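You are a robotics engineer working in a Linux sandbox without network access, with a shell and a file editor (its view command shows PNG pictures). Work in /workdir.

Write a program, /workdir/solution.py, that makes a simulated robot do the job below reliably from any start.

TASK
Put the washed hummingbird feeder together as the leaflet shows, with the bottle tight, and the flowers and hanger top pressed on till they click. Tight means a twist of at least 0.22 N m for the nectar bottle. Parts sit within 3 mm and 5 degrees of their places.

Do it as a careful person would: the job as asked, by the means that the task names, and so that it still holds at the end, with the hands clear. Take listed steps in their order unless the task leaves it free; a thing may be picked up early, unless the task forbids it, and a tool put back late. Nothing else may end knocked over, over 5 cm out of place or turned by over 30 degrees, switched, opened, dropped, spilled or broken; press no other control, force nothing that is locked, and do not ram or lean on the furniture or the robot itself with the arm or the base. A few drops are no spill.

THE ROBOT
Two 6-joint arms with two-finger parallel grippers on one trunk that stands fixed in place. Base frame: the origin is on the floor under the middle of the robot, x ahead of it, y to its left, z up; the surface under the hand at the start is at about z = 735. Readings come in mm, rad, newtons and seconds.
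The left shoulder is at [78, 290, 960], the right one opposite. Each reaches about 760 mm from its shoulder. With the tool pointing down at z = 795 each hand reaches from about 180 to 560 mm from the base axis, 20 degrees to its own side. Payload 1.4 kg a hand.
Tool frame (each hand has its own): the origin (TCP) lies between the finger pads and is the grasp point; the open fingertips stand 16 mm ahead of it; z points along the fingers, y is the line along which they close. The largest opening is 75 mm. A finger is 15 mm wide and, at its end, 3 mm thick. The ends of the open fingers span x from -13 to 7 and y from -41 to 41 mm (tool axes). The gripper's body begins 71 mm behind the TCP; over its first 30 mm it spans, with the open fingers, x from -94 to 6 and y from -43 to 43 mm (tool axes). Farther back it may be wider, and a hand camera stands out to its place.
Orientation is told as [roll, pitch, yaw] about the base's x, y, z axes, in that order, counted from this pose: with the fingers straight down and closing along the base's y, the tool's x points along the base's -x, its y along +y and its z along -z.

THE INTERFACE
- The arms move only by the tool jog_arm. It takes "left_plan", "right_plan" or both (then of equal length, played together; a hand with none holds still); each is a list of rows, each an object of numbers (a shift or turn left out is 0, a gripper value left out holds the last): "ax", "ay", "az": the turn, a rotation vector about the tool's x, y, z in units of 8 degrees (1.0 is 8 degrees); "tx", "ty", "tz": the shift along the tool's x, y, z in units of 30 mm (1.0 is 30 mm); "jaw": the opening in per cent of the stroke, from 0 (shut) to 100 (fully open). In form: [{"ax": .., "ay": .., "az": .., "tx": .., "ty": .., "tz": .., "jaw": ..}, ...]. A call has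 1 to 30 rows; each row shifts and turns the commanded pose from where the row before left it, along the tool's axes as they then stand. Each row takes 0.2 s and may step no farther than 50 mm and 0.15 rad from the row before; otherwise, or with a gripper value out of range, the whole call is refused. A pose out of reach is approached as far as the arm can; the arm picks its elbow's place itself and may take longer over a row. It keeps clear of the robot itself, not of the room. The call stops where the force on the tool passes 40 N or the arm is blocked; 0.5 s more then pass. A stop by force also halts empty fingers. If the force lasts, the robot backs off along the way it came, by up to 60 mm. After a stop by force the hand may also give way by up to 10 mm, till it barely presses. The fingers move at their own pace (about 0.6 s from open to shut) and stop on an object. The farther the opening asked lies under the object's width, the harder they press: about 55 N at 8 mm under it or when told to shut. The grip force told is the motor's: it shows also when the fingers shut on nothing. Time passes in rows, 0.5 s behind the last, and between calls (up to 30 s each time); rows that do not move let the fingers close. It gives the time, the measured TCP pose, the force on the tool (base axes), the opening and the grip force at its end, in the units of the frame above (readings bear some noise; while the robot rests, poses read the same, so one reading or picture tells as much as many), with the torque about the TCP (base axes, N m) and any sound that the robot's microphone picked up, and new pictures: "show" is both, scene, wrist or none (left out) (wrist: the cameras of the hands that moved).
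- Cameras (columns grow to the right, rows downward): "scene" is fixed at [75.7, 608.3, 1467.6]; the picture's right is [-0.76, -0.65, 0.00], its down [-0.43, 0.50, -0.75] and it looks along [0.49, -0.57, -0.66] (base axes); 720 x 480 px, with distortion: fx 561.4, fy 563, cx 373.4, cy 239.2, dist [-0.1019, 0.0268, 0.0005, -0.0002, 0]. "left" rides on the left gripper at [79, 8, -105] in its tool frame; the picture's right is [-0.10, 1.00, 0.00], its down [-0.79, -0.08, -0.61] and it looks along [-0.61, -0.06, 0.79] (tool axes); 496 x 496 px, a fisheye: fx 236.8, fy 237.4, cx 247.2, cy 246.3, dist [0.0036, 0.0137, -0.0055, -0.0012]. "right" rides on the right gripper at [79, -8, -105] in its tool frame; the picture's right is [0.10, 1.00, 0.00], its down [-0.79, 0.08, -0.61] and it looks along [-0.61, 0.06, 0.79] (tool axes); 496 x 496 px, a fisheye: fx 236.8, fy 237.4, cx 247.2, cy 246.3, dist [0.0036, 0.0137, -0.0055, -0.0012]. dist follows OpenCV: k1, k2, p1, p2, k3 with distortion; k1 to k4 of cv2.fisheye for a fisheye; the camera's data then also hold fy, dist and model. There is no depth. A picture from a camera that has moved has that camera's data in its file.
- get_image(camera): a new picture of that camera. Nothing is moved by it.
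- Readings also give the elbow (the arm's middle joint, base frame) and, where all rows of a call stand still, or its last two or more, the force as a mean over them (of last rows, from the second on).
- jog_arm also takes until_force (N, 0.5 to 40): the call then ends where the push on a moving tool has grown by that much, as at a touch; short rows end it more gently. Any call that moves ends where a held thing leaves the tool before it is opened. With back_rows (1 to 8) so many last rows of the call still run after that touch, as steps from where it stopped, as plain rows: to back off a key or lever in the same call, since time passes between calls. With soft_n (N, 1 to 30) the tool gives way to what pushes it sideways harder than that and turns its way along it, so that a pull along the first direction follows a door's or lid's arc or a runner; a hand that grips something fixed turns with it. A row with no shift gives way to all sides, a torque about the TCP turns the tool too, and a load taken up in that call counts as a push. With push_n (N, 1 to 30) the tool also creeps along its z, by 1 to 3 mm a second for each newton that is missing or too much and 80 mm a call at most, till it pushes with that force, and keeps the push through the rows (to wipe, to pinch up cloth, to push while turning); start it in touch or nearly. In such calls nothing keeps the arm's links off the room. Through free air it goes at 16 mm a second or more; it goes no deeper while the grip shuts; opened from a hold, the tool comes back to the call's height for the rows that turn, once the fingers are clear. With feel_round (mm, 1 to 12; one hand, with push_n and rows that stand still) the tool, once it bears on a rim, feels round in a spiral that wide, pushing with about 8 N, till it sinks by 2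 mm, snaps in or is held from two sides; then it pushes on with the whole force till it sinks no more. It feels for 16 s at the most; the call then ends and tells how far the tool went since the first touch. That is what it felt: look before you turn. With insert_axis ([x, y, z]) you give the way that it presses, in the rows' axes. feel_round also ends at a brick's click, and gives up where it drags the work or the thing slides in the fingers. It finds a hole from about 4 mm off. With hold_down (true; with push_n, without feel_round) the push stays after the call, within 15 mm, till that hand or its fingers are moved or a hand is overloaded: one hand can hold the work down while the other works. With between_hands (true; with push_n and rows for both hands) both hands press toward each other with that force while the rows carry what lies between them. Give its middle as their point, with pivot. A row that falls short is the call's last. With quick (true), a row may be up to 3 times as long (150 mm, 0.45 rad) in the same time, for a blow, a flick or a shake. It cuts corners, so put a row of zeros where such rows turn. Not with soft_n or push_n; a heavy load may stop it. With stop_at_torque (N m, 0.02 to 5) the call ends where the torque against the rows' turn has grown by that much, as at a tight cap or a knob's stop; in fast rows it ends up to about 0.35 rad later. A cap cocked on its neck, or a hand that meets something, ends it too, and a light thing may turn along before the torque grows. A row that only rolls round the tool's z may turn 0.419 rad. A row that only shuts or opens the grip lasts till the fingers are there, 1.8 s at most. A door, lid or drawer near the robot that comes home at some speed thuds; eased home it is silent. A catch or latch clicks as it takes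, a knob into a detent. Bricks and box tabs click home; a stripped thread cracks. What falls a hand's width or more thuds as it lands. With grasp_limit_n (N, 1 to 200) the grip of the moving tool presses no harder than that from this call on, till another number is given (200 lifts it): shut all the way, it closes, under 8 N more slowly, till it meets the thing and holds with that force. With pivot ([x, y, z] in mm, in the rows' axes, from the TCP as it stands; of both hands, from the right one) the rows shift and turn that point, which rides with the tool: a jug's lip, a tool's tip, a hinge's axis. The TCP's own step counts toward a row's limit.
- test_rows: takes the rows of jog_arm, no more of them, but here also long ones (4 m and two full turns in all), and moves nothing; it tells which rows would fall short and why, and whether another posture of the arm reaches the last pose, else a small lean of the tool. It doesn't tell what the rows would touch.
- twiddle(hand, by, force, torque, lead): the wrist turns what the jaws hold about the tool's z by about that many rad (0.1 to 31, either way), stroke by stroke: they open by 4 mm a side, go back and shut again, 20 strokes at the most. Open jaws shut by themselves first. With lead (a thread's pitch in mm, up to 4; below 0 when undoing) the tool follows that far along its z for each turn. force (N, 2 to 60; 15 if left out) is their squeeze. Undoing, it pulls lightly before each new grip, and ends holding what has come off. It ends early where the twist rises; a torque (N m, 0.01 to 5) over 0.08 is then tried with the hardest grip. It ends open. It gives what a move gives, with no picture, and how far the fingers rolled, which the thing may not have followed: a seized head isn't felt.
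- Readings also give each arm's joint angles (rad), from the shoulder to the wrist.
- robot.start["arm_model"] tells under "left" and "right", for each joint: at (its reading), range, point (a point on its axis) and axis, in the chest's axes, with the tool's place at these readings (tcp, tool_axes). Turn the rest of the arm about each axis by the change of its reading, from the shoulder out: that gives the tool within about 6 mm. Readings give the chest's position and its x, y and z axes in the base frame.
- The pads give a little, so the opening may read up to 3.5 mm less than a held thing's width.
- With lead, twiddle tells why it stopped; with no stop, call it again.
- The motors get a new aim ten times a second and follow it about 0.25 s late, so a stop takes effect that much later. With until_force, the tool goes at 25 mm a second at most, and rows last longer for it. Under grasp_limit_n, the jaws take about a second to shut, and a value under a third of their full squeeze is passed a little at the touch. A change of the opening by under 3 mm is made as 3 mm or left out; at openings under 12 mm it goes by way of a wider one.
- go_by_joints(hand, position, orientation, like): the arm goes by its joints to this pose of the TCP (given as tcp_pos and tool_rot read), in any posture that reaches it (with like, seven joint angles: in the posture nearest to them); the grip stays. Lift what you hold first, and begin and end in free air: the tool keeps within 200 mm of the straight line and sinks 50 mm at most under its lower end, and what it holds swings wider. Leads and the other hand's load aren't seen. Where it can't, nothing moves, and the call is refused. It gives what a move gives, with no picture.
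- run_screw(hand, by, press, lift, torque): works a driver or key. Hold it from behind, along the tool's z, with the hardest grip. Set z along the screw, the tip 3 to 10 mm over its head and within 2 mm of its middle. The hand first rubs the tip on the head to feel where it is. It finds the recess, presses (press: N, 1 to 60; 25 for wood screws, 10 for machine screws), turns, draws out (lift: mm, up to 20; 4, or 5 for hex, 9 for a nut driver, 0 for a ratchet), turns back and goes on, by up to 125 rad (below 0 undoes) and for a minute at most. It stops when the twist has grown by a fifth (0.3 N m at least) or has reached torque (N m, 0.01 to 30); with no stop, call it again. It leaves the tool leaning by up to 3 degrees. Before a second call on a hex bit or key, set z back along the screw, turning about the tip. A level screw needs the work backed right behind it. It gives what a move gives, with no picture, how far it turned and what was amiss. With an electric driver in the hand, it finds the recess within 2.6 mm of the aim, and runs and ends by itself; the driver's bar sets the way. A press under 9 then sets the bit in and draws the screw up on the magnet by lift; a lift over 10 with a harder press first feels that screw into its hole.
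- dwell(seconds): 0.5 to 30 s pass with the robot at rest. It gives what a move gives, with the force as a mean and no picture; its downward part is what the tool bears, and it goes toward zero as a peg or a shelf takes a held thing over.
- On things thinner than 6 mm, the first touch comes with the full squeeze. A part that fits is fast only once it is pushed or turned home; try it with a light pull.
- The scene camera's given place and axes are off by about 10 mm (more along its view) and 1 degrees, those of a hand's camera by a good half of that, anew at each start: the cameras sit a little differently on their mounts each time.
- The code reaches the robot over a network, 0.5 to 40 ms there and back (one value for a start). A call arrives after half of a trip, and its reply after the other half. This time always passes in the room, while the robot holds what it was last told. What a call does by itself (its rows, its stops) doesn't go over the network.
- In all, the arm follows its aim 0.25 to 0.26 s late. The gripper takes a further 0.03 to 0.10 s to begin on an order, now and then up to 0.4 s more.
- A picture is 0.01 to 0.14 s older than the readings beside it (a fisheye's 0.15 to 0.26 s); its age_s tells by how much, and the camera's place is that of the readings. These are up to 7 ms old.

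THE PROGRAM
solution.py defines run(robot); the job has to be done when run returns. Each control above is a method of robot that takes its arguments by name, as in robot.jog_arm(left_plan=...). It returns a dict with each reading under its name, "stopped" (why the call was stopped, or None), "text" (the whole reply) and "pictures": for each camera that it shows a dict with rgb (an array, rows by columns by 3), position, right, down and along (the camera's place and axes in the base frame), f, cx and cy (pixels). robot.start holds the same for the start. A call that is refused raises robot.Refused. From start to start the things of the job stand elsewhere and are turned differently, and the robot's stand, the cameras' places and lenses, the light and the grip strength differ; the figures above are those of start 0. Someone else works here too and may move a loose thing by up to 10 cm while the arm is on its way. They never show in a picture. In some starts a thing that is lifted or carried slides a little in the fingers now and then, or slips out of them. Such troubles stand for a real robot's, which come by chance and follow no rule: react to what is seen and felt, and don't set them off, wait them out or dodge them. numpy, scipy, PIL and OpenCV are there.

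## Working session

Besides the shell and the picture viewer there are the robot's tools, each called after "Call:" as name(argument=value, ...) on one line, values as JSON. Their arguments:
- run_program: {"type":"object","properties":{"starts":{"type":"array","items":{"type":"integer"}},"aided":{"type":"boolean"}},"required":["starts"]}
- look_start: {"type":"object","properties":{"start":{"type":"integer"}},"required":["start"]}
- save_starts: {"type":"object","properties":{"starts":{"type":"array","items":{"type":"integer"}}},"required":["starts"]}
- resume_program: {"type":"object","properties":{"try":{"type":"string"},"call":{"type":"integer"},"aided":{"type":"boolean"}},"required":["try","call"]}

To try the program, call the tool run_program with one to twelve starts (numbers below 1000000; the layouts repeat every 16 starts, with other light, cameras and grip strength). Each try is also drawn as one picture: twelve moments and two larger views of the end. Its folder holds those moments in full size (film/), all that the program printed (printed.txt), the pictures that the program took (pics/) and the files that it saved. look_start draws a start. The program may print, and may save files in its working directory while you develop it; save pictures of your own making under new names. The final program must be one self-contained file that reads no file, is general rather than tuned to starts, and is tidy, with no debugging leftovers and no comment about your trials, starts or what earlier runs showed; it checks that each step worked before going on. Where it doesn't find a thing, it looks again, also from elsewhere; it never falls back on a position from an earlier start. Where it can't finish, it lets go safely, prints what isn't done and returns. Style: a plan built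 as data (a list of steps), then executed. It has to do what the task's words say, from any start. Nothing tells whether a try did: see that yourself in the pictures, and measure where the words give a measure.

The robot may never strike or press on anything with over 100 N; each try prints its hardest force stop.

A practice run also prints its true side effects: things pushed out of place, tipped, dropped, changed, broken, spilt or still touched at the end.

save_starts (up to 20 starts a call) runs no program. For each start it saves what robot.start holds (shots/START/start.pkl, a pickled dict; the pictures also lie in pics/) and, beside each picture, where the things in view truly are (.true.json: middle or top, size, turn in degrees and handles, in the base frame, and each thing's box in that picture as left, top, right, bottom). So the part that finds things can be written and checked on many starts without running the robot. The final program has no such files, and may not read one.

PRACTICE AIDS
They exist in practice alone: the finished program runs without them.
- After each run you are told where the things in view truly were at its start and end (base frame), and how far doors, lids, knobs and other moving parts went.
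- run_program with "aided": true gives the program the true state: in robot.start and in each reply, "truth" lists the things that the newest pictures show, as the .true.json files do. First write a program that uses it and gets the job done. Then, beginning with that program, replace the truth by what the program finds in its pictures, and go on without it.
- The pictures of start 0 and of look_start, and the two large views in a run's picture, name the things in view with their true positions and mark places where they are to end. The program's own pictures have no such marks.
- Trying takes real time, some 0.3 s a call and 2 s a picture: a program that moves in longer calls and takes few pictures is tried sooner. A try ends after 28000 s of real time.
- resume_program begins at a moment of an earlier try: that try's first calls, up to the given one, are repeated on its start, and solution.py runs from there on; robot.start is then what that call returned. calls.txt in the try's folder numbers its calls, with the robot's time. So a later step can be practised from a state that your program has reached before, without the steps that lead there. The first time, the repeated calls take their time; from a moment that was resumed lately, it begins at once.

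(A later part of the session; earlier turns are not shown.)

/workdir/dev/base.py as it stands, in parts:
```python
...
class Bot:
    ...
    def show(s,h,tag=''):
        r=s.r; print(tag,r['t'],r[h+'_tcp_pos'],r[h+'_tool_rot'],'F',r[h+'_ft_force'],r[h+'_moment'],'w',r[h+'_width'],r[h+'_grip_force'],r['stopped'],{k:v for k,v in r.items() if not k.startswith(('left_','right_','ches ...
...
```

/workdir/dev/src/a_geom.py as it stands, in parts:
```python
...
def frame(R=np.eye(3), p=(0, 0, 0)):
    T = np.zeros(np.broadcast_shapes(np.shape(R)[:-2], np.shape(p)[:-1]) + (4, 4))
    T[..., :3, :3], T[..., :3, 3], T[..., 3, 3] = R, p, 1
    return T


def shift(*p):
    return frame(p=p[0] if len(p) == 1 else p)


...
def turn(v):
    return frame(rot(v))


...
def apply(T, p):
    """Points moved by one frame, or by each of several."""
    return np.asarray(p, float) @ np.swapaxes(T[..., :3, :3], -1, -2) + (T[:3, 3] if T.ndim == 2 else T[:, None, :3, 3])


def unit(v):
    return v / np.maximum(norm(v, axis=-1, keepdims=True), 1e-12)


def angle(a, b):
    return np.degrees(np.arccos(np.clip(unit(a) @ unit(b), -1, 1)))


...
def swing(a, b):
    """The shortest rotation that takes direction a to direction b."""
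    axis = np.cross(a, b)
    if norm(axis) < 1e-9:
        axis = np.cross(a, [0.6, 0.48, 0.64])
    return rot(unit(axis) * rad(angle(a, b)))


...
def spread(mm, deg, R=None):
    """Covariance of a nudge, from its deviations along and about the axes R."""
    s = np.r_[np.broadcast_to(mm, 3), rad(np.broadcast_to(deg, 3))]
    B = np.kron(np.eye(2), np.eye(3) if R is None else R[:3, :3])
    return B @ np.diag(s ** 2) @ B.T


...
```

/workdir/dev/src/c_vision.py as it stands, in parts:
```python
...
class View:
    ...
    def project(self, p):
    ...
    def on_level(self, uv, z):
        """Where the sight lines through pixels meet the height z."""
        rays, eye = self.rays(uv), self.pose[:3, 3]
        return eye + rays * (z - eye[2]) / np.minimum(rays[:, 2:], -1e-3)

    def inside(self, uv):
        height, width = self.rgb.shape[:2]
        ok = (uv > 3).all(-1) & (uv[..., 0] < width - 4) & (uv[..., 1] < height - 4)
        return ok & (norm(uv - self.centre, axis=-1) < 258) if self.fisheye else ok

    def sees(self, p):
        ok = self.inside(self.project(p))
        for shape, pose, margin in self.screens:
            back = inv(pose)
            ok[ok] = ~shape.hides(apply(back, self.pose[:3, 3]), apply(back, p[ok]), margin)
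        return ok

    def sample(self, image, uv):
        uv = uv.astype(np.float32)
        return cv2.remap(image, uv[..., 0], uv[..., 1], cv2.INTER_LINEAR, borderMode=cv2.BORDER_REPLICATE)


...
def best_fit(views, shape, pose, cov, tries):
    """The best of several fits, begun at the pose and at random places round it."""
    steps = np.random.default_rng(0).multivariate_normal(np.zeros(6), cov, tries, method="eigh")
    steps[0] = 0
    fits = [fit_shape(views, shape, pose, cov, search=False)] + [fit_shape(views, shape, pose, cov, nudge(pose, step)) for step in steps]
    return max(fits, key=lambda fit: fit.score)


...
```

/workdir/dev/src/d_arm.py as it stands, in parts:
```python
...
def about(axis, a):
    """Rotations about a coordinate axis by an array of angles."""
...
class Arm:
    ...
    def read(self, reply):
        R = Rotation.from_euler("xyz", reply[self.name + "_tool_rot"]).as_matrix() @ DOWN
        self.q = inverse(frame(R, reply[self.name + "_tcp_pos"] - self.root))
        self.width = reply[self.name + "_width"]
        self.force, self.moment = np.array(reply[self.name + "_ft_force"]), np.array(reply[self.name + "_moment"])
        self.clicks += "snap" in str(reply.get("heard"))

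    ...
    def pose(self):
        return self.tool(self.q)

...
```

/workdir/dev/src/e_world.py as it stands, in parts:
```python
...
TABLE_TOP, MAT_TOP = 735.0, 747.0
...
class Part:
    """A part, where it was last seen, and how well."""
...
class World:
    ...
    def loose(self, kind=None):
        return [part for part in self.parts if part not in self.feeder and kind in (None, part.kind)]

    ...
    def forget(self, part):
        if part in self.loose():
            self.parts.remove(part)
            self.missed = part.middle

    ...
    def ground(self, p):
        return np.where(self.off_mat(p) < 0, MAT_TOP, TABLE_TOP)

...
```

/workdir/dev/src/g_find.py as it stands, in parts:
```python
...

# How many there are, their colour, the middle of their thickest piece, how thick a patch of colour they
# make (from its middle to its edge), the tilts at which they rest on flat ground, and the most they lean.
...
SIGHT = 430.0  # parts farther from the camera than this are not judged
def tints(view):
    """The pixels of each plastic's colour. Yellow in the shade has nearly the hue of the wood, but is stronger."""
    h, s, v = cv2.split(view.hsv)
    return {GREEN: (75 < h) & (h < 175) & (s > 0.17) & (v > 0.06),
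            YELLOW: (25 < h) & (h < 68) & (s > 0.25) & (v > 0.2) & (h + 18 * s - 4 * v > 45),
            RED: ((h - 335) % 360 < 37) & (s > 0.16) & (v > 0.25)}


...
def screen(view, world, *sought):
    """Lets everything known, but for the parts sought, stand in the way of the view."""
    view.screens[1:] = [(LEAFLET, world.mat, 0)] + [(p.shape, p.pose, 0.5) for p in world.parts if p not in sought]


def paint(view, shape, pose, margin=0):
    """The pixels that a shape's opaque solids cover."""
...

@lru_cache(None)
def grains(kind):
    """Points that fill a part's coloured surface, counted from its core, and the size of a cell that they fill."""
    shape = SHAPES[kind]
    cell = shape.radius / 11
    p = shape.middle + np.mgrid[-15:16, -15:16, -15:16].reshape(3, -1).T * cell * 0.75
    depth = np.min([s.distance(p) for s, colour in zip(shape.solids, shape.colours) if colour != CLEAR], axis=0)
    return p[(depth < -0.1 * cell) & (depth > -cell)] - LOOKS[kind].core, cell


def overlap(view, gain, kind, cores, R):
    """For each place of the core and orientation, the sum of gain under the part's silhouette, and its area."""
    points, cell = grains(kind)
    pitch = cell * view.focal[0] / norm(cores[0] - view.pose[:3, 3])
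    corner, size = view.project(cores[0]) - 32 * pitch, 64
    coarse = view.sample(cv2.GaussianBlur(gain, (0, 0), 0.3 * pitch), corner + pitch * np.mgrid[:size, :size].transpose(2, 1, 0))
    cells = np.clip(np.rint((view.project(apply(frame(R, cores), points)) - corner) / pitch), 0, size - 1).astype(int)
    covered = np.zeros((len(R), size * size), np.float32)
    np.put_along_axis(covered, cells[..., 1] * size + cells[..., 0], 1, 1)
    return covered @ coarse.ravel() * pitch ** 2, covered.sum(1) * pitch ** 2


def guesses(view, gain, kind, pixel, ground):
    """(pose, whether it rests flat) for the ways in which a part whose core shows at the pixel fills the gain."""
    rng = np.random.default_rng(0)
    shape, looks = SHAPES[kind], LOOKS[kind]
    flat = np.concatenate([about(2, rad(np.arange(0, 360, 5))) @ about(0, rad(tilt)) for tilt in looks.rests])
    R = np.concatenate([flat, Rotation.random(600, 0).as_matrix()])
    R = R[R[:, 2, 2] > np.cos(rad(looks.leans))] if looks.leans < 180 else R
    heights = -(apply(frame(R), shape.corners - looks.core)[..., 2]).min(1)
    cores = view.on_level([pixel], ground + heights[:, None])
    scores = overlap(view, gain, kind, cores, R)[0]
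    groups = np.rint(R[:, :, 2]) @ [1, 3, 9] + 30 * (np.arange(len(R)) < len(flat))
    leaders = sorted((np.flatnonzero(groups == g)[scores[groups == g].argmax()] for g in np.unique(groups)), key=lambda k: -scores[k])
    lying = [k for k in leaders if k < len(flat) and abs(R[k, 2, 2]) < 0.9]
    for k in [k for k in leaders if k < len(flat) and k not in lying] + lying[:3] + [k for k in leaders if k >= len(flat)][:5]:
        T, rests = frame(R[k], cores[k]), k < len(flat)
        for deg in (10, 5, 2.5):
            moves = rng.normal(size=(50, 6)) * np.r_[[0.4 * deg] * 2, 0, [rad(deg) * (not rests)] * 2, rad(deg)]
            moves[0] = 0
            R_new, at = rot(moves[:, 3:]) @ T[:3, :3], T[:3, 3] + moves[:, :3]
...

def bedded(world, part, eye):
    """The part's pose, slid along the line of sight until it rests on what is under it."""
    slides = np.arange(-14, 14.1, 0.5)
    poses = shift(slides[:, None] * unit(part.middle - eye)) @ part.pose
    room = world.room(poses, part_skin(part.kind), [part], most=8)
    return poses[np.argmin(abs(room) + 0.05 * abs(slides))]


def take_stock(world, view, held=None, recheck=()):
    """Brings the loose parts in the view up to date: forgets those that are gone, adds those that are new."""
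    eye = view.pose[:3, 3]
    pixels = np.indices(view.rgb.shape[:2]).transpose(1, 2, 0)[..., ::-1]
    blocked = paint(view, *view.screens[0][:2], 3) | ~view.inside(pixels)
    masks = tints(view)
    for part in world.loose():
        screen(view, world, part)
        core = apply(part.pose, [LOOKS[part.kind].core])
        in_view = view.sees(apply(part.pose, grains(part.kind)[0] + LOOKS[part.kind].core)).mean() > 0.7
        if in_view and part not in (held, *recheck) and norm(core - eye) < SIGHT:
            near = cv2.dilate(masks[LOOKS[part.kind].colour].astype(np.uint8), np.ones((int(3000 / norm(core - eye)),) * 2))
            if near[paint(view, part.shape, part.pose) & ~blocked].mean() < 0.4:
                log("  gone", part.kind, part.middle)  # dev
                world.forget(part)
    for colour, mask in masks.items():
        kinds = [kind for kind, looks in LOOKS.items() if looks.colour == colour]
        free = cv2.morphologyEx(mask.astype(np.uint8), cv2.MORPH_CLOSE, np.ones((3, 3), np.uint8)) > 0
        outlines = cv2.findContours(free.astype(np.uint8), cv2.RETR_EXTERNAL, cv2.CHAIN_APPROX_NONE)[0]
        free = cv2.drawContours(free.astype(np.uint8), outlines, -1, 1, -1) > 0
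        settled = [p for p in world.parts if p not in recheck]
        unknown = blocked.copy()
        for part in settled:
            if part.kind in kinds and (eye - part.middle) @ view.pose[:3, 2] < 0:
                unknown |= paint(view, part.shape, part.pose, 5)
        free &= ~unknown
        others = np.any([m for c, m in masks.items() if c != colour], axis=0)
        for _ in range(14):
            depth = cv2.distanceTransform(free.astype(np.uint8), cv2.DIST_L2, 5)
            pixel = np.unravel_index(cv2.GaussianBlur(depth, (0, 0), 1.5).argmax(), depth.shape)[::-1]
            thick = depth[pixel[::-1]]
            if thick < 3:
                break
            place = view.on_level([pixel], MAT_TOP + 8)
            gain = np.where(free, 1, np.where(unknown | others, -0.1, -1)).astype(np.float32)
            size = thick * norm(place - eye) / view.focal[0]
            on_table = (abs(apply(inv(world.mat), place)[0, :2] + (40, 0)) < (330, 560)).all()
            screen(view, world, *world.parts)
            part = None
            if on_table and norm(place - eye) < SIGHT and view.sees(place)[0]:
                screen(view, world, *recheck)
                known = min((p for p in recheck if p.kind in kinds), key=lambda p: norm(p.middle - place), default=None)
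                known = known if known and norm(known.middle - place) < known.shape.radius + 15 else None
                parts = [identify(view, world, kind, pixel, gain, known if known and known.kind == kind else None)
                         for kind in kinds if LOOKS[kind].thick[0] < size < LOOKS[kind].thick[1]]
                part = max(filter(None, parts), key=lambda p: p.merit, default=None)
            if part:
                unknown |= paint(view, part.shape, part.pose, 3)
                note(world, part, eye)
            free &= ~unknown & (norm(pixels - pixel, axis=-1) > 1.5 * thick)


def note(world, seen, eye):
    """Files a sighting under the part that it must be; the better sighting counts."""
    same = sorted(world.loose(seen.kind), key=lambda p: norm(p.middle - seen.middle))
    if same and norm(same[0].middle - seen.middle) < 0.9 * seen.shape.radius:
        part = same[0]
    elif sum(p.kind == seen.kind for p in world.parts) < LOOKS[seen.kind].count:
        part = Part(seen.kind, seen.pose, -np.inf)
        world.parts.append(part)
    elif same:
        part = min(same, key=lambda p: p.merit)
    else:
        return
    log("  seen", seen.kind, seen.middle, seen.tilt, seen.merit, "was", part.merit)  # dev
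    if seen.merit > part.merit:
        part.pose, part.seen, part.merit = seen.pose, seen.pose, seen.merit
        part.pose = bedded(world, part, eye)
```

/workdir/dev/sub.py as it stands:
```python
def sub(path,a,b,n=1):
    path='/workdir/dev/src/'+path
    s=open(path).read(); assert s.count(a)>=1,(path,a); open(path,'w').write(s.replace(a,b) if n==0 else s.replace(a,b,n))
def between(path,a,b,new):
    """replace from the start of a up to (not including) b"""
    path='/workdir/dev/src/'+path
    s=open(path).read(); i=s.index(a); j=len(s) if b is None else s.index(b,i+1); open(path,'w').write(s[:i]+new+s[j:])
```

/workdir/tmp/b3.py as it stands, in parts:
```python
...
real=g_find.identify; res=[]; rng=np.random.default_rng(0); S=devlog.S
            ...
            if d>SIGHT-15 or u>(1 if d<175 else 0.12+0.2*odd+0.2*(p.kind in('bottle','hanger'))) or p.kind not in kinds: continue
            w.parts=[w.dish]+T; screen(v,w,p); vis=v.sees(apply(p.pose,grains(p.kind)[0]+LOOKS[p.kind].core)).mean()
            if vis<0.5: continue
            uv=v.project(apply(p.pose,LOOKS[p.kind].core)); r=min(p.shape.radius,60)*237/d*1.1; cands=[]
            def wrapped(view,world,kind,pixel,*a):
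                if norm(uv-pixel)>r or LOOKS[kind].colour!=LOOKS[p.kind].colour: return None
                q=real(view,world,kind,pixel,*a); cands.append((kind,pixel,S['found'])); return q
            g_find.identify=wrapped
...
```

View /workdir/tmp/v.png

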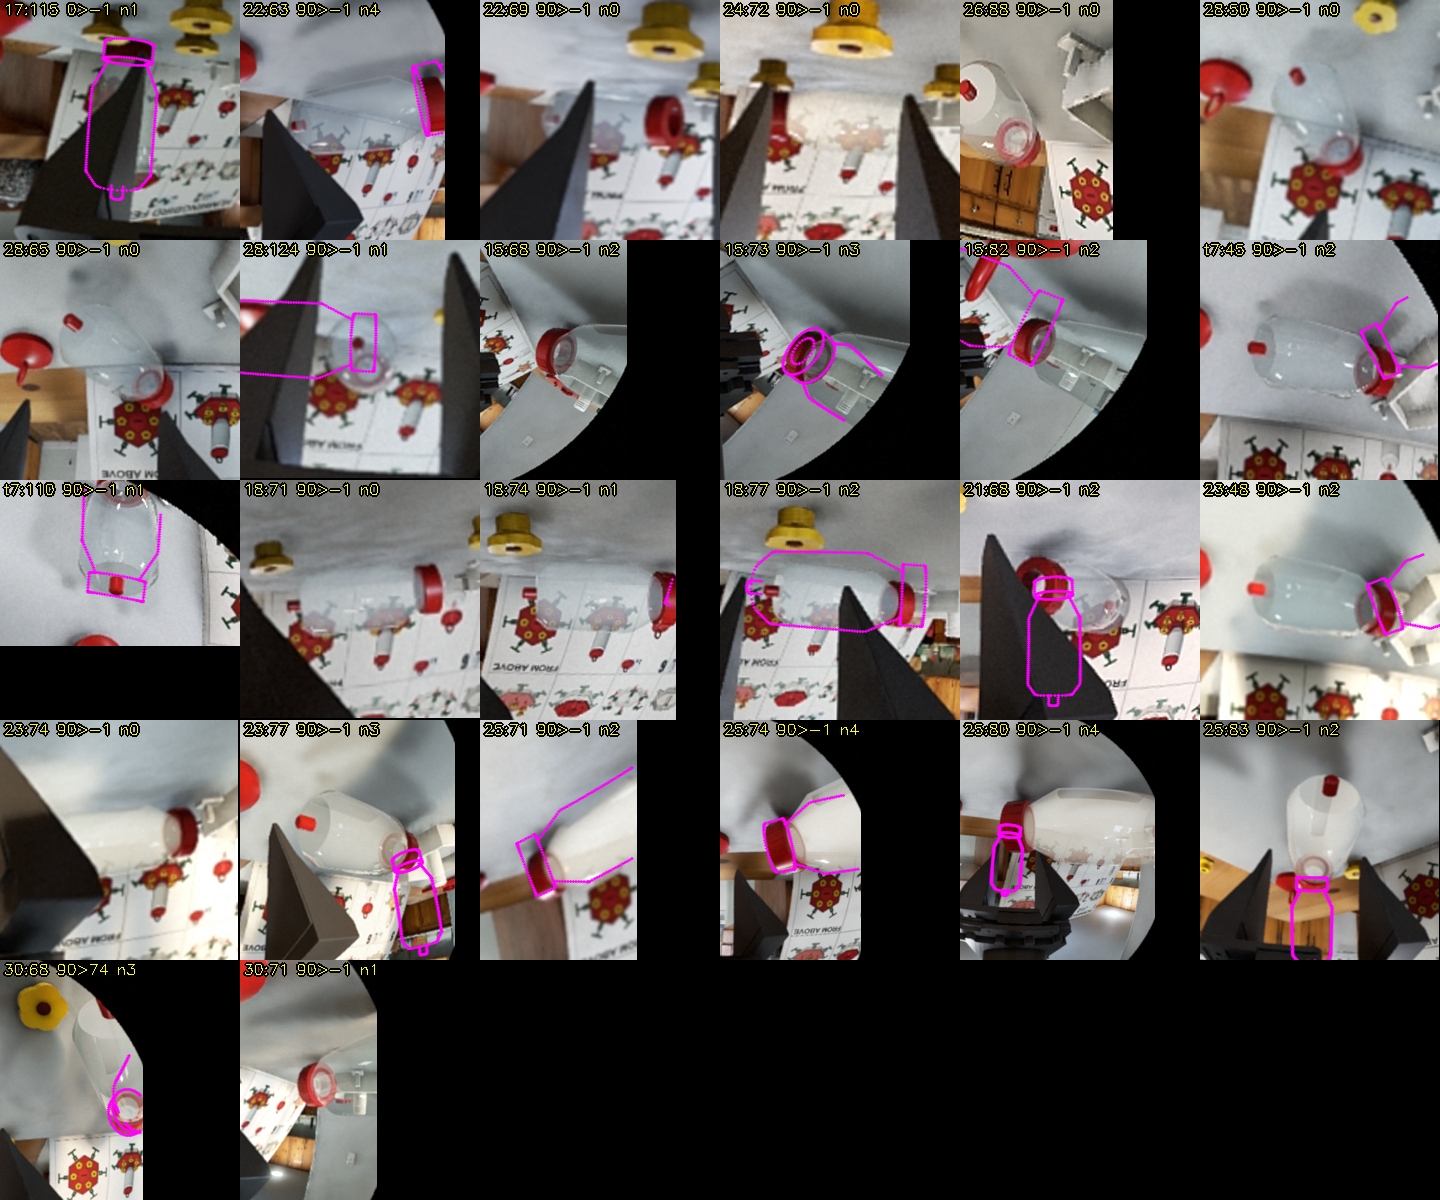

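```bash
cd /workdir && cp dev/src/g_find.py tmp/g_find_old.py && python - <<'E'
import sys; sys.path.insert(0,'dev')
from sub import *
between('g_find.py','# How many there are','SIGHT =','''# How many there are, their colour, the tilts at which they rest on flat ground, the most they lean, and their marks:
# the middle of a piece that shows as a patch of colour, and how thick that may be from its middle to its edge.
Looks = namedtuple("Looks", "count colour rests leans marks")
LOOKS = {
    "perch": Looks(6, GREEN, (0,), 180, {7.5: (4, 13)}),
    "flower": Looks(6, YELLOW, (0, 65, 180), 180, {11: (4, 18)}),
    "cover": Looks(1, RED, (0,), 35, {7: (18, 90)}),
    "hanger": Looks(1, RED, (0,), 125, {8: (8, 33)}),
    "bottle": Looks(1, RED, (0, 90), 110, {7.5: (6, 26), 128: (2.5, 7)}),
}
''')
sub('g_find.py','''            YELLOW: (25 < h) & (h < 68) & (s > 0.25) & (v > 0.2) & (h + 18 * s - 4 * v > 45),''',
'''            YELLOW: (25 < h) & (h < 68) & (s > 0.2) & (v > 0.2) & ((h + 18 * s - 4 * v > 45) | (h > 42) & (v > 0.8)),''')
between('g_find.py','@lru_cache(None)\ndef grains','def bedded','''@lru_cache(None)
def grains(kind):
    """Points that fill a part's coloured surface, and the size of a cell that they fill."""
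    shape = SHAPES[kind]
    cell = shape.radius / 11
    p = shape.middle + np.mgrid[-15:16, -15:16, -15:16].reshape(3, -1).T * cell * 0.75
    depth = np.min([s.distance(p) for s, colour in zip(shape.solids, shape.colours) if colour != CLEAR], axis=0)
    return p[(depth < -0.1 * cell) & (depth > -cell)], cell


def overlap(view, gain, kind, poses, place):
    """For each pose of a part near the place, the sum of gain under its silhouette, and the silhouette's area."""
    points, cell = grains(kind)
    pitch = cell * view.focal[0] / norm(place - view.pose[:3, 3])
    corner, size = view.project(place) - 32 * pitch, 64
    coarse = view.sample(cv2.GaussianBlur(gain, (0, 0), 0.3 * pitch), corner + pitch * np.mgrid[:size, :size].transpose(2, 1, 0))
    cells = np.clip(np.rint((view.project(apply(poses, points)) - corner) / pitch), 0, size - 1).astype(int)
    covered = np.zeros((len(poses), size * size), np.float32)
    np.put_along_axis(covered, cells[..., 1] * size + cells[..., 0], 1, 1)
    return covered @ coarse.ravel() * pitch ** 2, covered.sum(1) * pitch ** 2


@lru_cache(None)
def families(kind):
    """Sets of orientations: whether they rest flat, how many of unlike axis are worth a try, and the orientations."""
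    looks, spin = LOOKS[kind], about(2, rad(np.arange(0, 360, 5)))
    sets = [(True, 3 if 0 < tilt < 180 else 1, spin @ about(0, rad(tilt))) for tilt in looks.rests]
    propped = spin[::6, None] @ about(0, rad(min(22, looks.leans / 3))) @ spin[::12 if kind in ROUND else 3]
    others = Rotation.random(400, 0).as_matrix()
    others = others[np.degrees(np.arccos(others[:, 2, 2])) < looks.leans]
    return sets + [(False, 2, propped.reshape(-1, 3, 3))] * (kind != "bottle") + [(False, 4, others)] * (kind != "cover")


def guesses(view, gain, kind, mark, pixel, ground):
    """(pose, whether it rests flat) for the ways in which a part whose mark shows at the pixel fills the gain."""
    rng, shape = np.random.default_rng(0), SHAPES[kind]
    for rests, count, R in families(kind):
        T = frame(R, view.on_level([pixel], ground - apply(frame(R), shape.corners - mark * Z)[..., 2:].min(1)))
        scores = overlap(view, gain, kind, T @ shift(-mark * Z), T[0, :3, 3])[0]
        for _ in range(count):
            best = T[scores.argmax()]
            scores[R[:, :, 2] @ best[:3, 2] > np.cos(rad(25 if count == 2 else 45))] = -np.inf
            for deg in (10, 5, 2.5):
                moves = rng.normal(size=(40, 6)) * np.r_[[deg * min(shape.radius / 50, 1.2)] * 2, 0, [rad(deg) * (not rests)] * 2, rad(deg)]
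                moves[0] = 0
                near = frame(rot(moves[:, 3:]) @ best[:3, :3], best[:3, 3] + moves[:, :3])
                best = near[overlap(view, gain, kind, near @ shift(-mark * Z), best[:3, 3])[0].argmax()]
            yield best @ shift(-mark * Z), rests


def oddness(kind, pose):
    """How much it speaks against a pose that it is far from those in which the part rests."""
    off = min(abs(angle(pose[:3, 2], Z) - tilt) for tilt in LOOKS[kind].rests)
    return np.interp(off, (2, 6, 30, 60, 100, 130), (0, 0.1, 0.15, 0.4, 0.4, 0.6))


def identify(view, world, kind, mark, pixel, gain, known=None):
    """The part of this kind that best explains the colour at a pixel, or None."""
    shape, eye = SHAPES[kind], view.pose[:3, 3]
    place = view.on_level([pixel], MAT_TOP + 8)[0]

    def judge(pose, rests, tries):
        cov = spread((3, 3, 6), 0, swing(Z, unit(apply(pose, shape.middle) - eye))) + spread(0, (0, 0, 20 * (kind in ROUND)), pose)
        fit = best_fit([view], shape, pose, cov + spread(0, (0.7, 0.7, 5) if rests else 250 / (shape.radius + 10)), tries)
        total, area = overlap(view, gain, kind, fit.pose[None], apply(fit.pose, shape.middle))
        return fit, (fit.score - 0.25) * fit.count, total[0], area[0], rests

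    def ranked(found):
        edges, colour = (max(1, *(f[k] for f in found)) for k in (1, 2))
        return sorted(found, key=lambda f: oddness(kind, f[0].pose) - f[1] / edges - f[0].score - 1.5 * f[2] / colour)

    found = [judge(*guess, 1) for guess in guesses(view, gain, kind, mark, pixel, world.ground(place))]
    found = ranked(found + [judge(known.pose, known.tilt < 2, 4)] if known else found)
    again = [(f[0].pose, f[4]) for f in found[:3]]
    if angle(found[0][0].pose[:3, 2], Z) > 110:  # seen along its hole, it looks much the same either way up
        again.append((found[0][0].pose @ shift(mark * Z) @ turn(X * np.pi) @ shift(-mark * Z), False))
    found = ranked(found + [judge(*guess, 4) for guess in again])
    fit, _, total, area, _ = found[0]
    S["found"] = found  # dev
    log("    guess", kind, place, [(round(angle(f[0].pose[:3, 2], Z)), int(100 * f[0].score), round(f[1]), round(f[2])) for f in found[:6]], total / area, fit.count)  # dev
    if fit.score > 0.35 and total > 0.1 * area:
        return Part(kind, fit.pose, fit.score + 0.2 * total / area - norm(place - eye) / 600 - oddness(kind, fit.pose) / 3)


''')
between('g_find.py','def take_stock','def note','''def take_stock(world, view, held=None, recheck=()):
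    """Brings the loose parts in the view up to date: forgets those that are gone, adds those that are new."""
    eye = view.pose[:3, 3]
    pixels = np.indices(view.rgb.shape[:2]).transpose(1, 2, 0)[..., ::-1]
    blocked = paint(view, *view.screens[0][:2], 3) | ~view.inside(pixels)
    masks = tints(view)
    for part in world.loose():
        screen(view, world, part)
        distance = norm(part.middle - eye)
        if part not in (held, *recheck) and distance < SIGHT and view.sees(apply(part.pose, grains(part.kind)[0])).mean() > 0.7:
            near = cv2.dilate(masks[LOOKS[part.kind].colour].astype(np.uint8), np.ones((int(3000 / distance) + 1,) * 2))
            if near[paint(view, part.shape, part.pose) & ~blocked].mean() < 0.4:
                log("  gone", part.kind, part.middle)  # dev
                world.forget(part)
    for colour, mask in masks.items():
        kinds = [kind for kind, looks in LOOKS.items() if looks.colour == colour]
        free = cv2.morphologyEx(mask.astype(np.uint8), cv2.MORPH_CLOSE, np.ones((3, 3), np.uint8))
        free = cv2.drawContours(free, cv2.findContours(free, cv2.RETR_EXTERNAL, cv2.CHAIN_APPROX_NONE)[0], -1, 1, -1) > 0
        unknown = blocked.copy()
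        for part in world.parts:
            if part not in recheck and part.kind in kinds and (eye - part.middle) @ view.pose[:3, 2] < 0:
                unknown |= paint(view, part.shape, part.pose, 5)
        free &= ~unknown
        if not free.any():
            continue
        # A patch is worth a closer look only where a part on the table could show.
        places = view.on_level(pixels[free], MAT_TOP + 25 * (colour == RED))
        screen(view, world, *world.loose())
        likely = free.copy()
        likely[free] = (abs(apply(inv(world.mat), places)[:, :2] + (40, 0)) < (330, 560)).all(1) & (norm(places - eye, axis=1) < SIGHT)
        likely[likely] = view.sees(places[likely[free]])
        others = np.any([m for c, m in masks.items() if c != colour], axis=0)
        for _ in range(10):
            depth = cv2.distanceTransform(free.astype(np.uint8), cv2.DIST_L2, 5) * likely
            pixel = np.unravel_index(cv2.GaussianBlur(depth, (0, 0), 1.5).argmax(), depth.shape)[::-1]
            thick = depth[pixel[::-1]]
            if thick < 2.8:
                break
            place = view.on_level([pixel], MAT_TOP + 12)
            gain = np.where(free, 1, np.where(unknown | others, -0.1, -1)).astype(np.float32)
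            size = thick * norm(place - eye) / view.focal[0]
            screen(view, world, *recheck)
            parts = []
            for kind in kinds:
                known = [p for p in recheck if p.kind == kind and norm(p.middle - place) < p.shape.radius + 25]
                parts += [identify(view, world, kind, mark, pixel, gain, *known[:1])
                          for mark, (least, most) in LOOKS[kind].marks.items() if least < size < most]
            if part := max(filter(None, parts), key=lambda p: p.merit, default=None):
                unknown |= paint(view, part.shape, part.pose, 3)
                note(world, part, eye)
            free &= ~unknown
            likely &= norm(pixels - pixel, axis=-1) > 1.5 * thick + 2


''')
s=open('tmp/b3.py').read()
s=s.replace("grains(p.kind)[0]+LOOKS[p.kind].core","grains(p.kind)[0]").replace("uv=v.project(apply(p.pose,LOOKS[p.kind].core)); r=min(p.shape.radius,60)*237/d*1.1","uv=v.project(p.middle); r=p.shape.radius*237/d*1.3").replace("def wrapped(view,world,kind,pixel,*a)","def wrapped(view,world,kind,mark,pixel,*a)").replace("real(view,world,kind,pixel,*a)","real(view,world,kind,mark,pixel,*a)")
open('tmp/b3.py','w').write(s)
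E
grep -n "core\|\.thick\|tinted(" dev/src/*.py; export OMP_NUM_THREADS=1 OPENBLAS_NUM_THREADS=1; time (timeout 570 python tmp/b3.py 0 b >/dev/null & timeout 570 python tmp/b3.py 1 b > /dev/null; wait); python tmp/b2.py b perch,flower,hanger 0 500
```

```text
dev/src/c_vision.py:11:Fit = namedtuple("Fit", "pose cov score count")
dev/src/c_vision.py:171:    return max(fits, key=lambda fit: fit.score)
dev/src/c_vision.py:189:        score = field[rows, cells].mean(1) - 0.004 * ((total @ weight) * total).sum(1)
dev/src/c_vision.py:190:        best = steps[np.argsort(-score)[:30]]
dev/src/g_find.py:99:        scores = overlap(view, gain, kind, T @ shift(-mark * Z), T[0, :3, 3])[0]
dev/src/g_find.py:101:            best = T[scores.argmax()]
dev/src/g_find.py:102:            scores[R[:, :, 2] @ best[:3, 2] > np.cos(rad(25 if count == 2 else 45))] = -np.inf
dev/src/g_find.py:126:        return fit, (fit.score - 0.25) * fit.count, total[0], area[0], rests
dev/src/g_find.py:130:        return sorted(found, key=lambda f: oddness(kind, f[0].pose) - f[1] / edges - f[0].score - 1.5 * f[2] / colour)
dev/src/g_find.py:140:    log("    guess", kind, place, [(round(angle(f[0].pose[:3, 2], Z)), int(100 * f[0].score), round(f[1]), round(f[2])) for f in found[:6]], total / area, fit.count)  # dev
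dev/src/g_find.py:141:    if fit.score > 0.35 and total > 0.1 * area:
dev/src/g_find.py:142:        return Part(kind, fit.pose, fit.score + 0.2 * total / area - norm(place - eye) / 600 - oddness(kind, fit.pose) / 3)
dev/src/h_start.py:12:    if fit.score > 0.5:
dev/src/h_start.py:14:    log("mount", arm.name, fit.score, gap(np.eye(4), fit.pose))  # dev
dev/src/h_start.py:20:    fit = max((fit_shape([view], SHAPES["dish"], T, spread((25, 25, 6 * doubt), (doubt, doubt, 10))) for T in starts), key=lambda f: f.score)
dev/src/h_start.py:21:    log("search", fit.score, fit.count, fit.pose[:3, 3])  # dev
dev/src/h_start.py:22:    if fit.score > 0.33 and fit.count > 100:
dev/src/h_start.py:95:        log("  sighting", fit.score, fit.count, gap(found, fit.pose), round(norm(view.pose[:3, 3] - dish[:3, 3])))  # dev
dev/src/h_start.py:96:        if fit.score > 0.4 and fit.count > 200:
dev/src/i_look.py:66:        log("  by edges", part.kind, fit.score, fit.count, gap(part.pose, fit.pose))  # dev
dev/src/i_look.py:67:        if fit.score > 0.42 and fit.count > 60:
dev/src/i_look.py:68:            note(world, Part(part.kind, fit.pose, fit.score - 0.3), view.pose[:3, 3])
dev/src/i_look.py:93:    fit = far if far.score > near.score + 0.1 else near
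dev/src/i_look.py:94:    log("    follow", part.kind, near.score, far.score, near.count, gap(part.pose, fit.pose))  # dev
dev/src/i_look.py:95:    if fit.score < 0.25:
dev/src/i_look.py:121:    if fit.score < 0.4:
dev/src/i_look.py:124:        fit = max([fit] + [fit_shape([view], whole, T, spread((15, 15, 3), (1, 1, 10))) for T in starts], key=lambda f: f.score)
dev/src/i_look.py:125:    log("    feeder", fit.score, fit.count, gap(base.pose, fit.pose))  # dev
dev/src/i_look.py:126:    if fit.score < 0.3:
dev/src/i_look.py:132:        log("    fine", fine.score, fine.count, gap(base.pose, fine.pose))  # dev
dev/src/i_look.py:133:        if fine.score > 0.4:
dev/src/j_hands.py:349:        log("  stroked", tight, rise, fit.score, gap(before, world.dish.pose))  # dev
perch  | n 110 miss   2 wrong   0 (part hid  0) false  1 | n  29 miss   2 wrong   0 (part hid  0) false  1 | n  31 miss   0 wrong   0 (part hid  0) false  0 
flower | n 159 miss   4 wrong   0 (part hid  0) false  2 | n  34 miss   2 wrong   0 (part hid  0) false  0 | n  28 miss   0 wrong   0 (part hid  0) false  0 
cover  | n   9 miss   1 wrong   0 (part hid  0) false  0 | n   5 miss   0 wrong   0 (part hid  0) false  0 | n   6 miss   0 wrong   0 (part hid  0) false  0 
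hanger | n  34 miss   0 wrong   0 (part hid  0) false  0 | n  15 miss   0 wrong   0 (part hid  0) false  1 | n  10 miss   2 wrong   0 (part hid  0) false  1 
bottle | n  17 miss   5 wrong   0 (part hid  0) false  6 | n  13 miss   5 wrong   0 (part hid  0) false  1 | n  14 miss   4 wrong   1 (part hid  0) false  3 
time 1.3671562569614515
041_start13 79 flower [ 785. -189.  743.] d 152 vis 1.0 true 180 got -1 0 -9
041_start13 94 flower [ 781. -191.  743.] d 150 vis 1.0 true 180 got -1 0 -9
041_start13 110 flower [ 773. -238.  743.] d 152 vis 0.8 true 180 got -1 0 -9
042_start17 125 perch [602. 201. 754.] d 324 vis 1.0 true 0 got -1 0 -9
042_start19 86 flower [ 591. -422.  755.] d 309 vis 0.7 true 0 got -1 0 -9
042_start19 90 perch [597. 323. 742.] d 324 vis 0.8 true 0 got -1 0 -9
042_start22 66 hanger [ 653. -261.  769.] d 379 vis 0.8 true 0 got -1 0 -9
042_start24 85 perch [370. 307. 749.] d 182 vis 0.8 true 90 got -1 0 -9
042_start21 102 perch [445. 310. 754.] d 192 vis 0.6 true 0 got -1 0 -9
042_start23 68 flower [ 811. -275.  743.] d 267 vis 1.0 true 180 got -1 0 -9
042_start25 77 hanger [ 708. -316.  769.] d 357 vis 0.6 true 0 got -1 0 -9
042_start30 74 flower [ 386. -103.  746.] d 205 vis 1.0 true 63 got -1 0 -9
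041_start13 79 flower [ 766. -192.  744.] d 152 FALSE got 179 0 0.71
041_start13 94 flower [ 762. -194.  743.] d 150 FALSE got 179 0 0.74
042_start19 90 perch [576. 310. 747.] d 324 FALSE got 170 0 -0.06
042_start24 85 perch [367. 336. 744.] d 182 FALSE got 4 0 0.2
042_start21 68 hanger [ 720. -194.  760.] d 310 FALSE got 63 0 0.03
042_start25 77 hanger [ 678. -316.  784.] d 357 FALSE got 3 0 -0.04
real	6m12.080s
user	11m35.540s
sys	0m6.896s
```

```bash
cd /workdir; wc -l dev/src/*.py
```

```text
   215 dev/src/a_geom.py
    70 dev/src/b_parts.py
   194 dev/src/c_vision.py
   235 dev/src/d_arm.py
   129 dev/src/e_world.py
   296 dev/src/f_plan.py
   222 dev/src/g_find.py
   104 dev/src/h_start.py
   134 dev/src/i_look.py
   354 dev/src/j_hands.py
   162 dev/src/k_job.py
  2115 total
```

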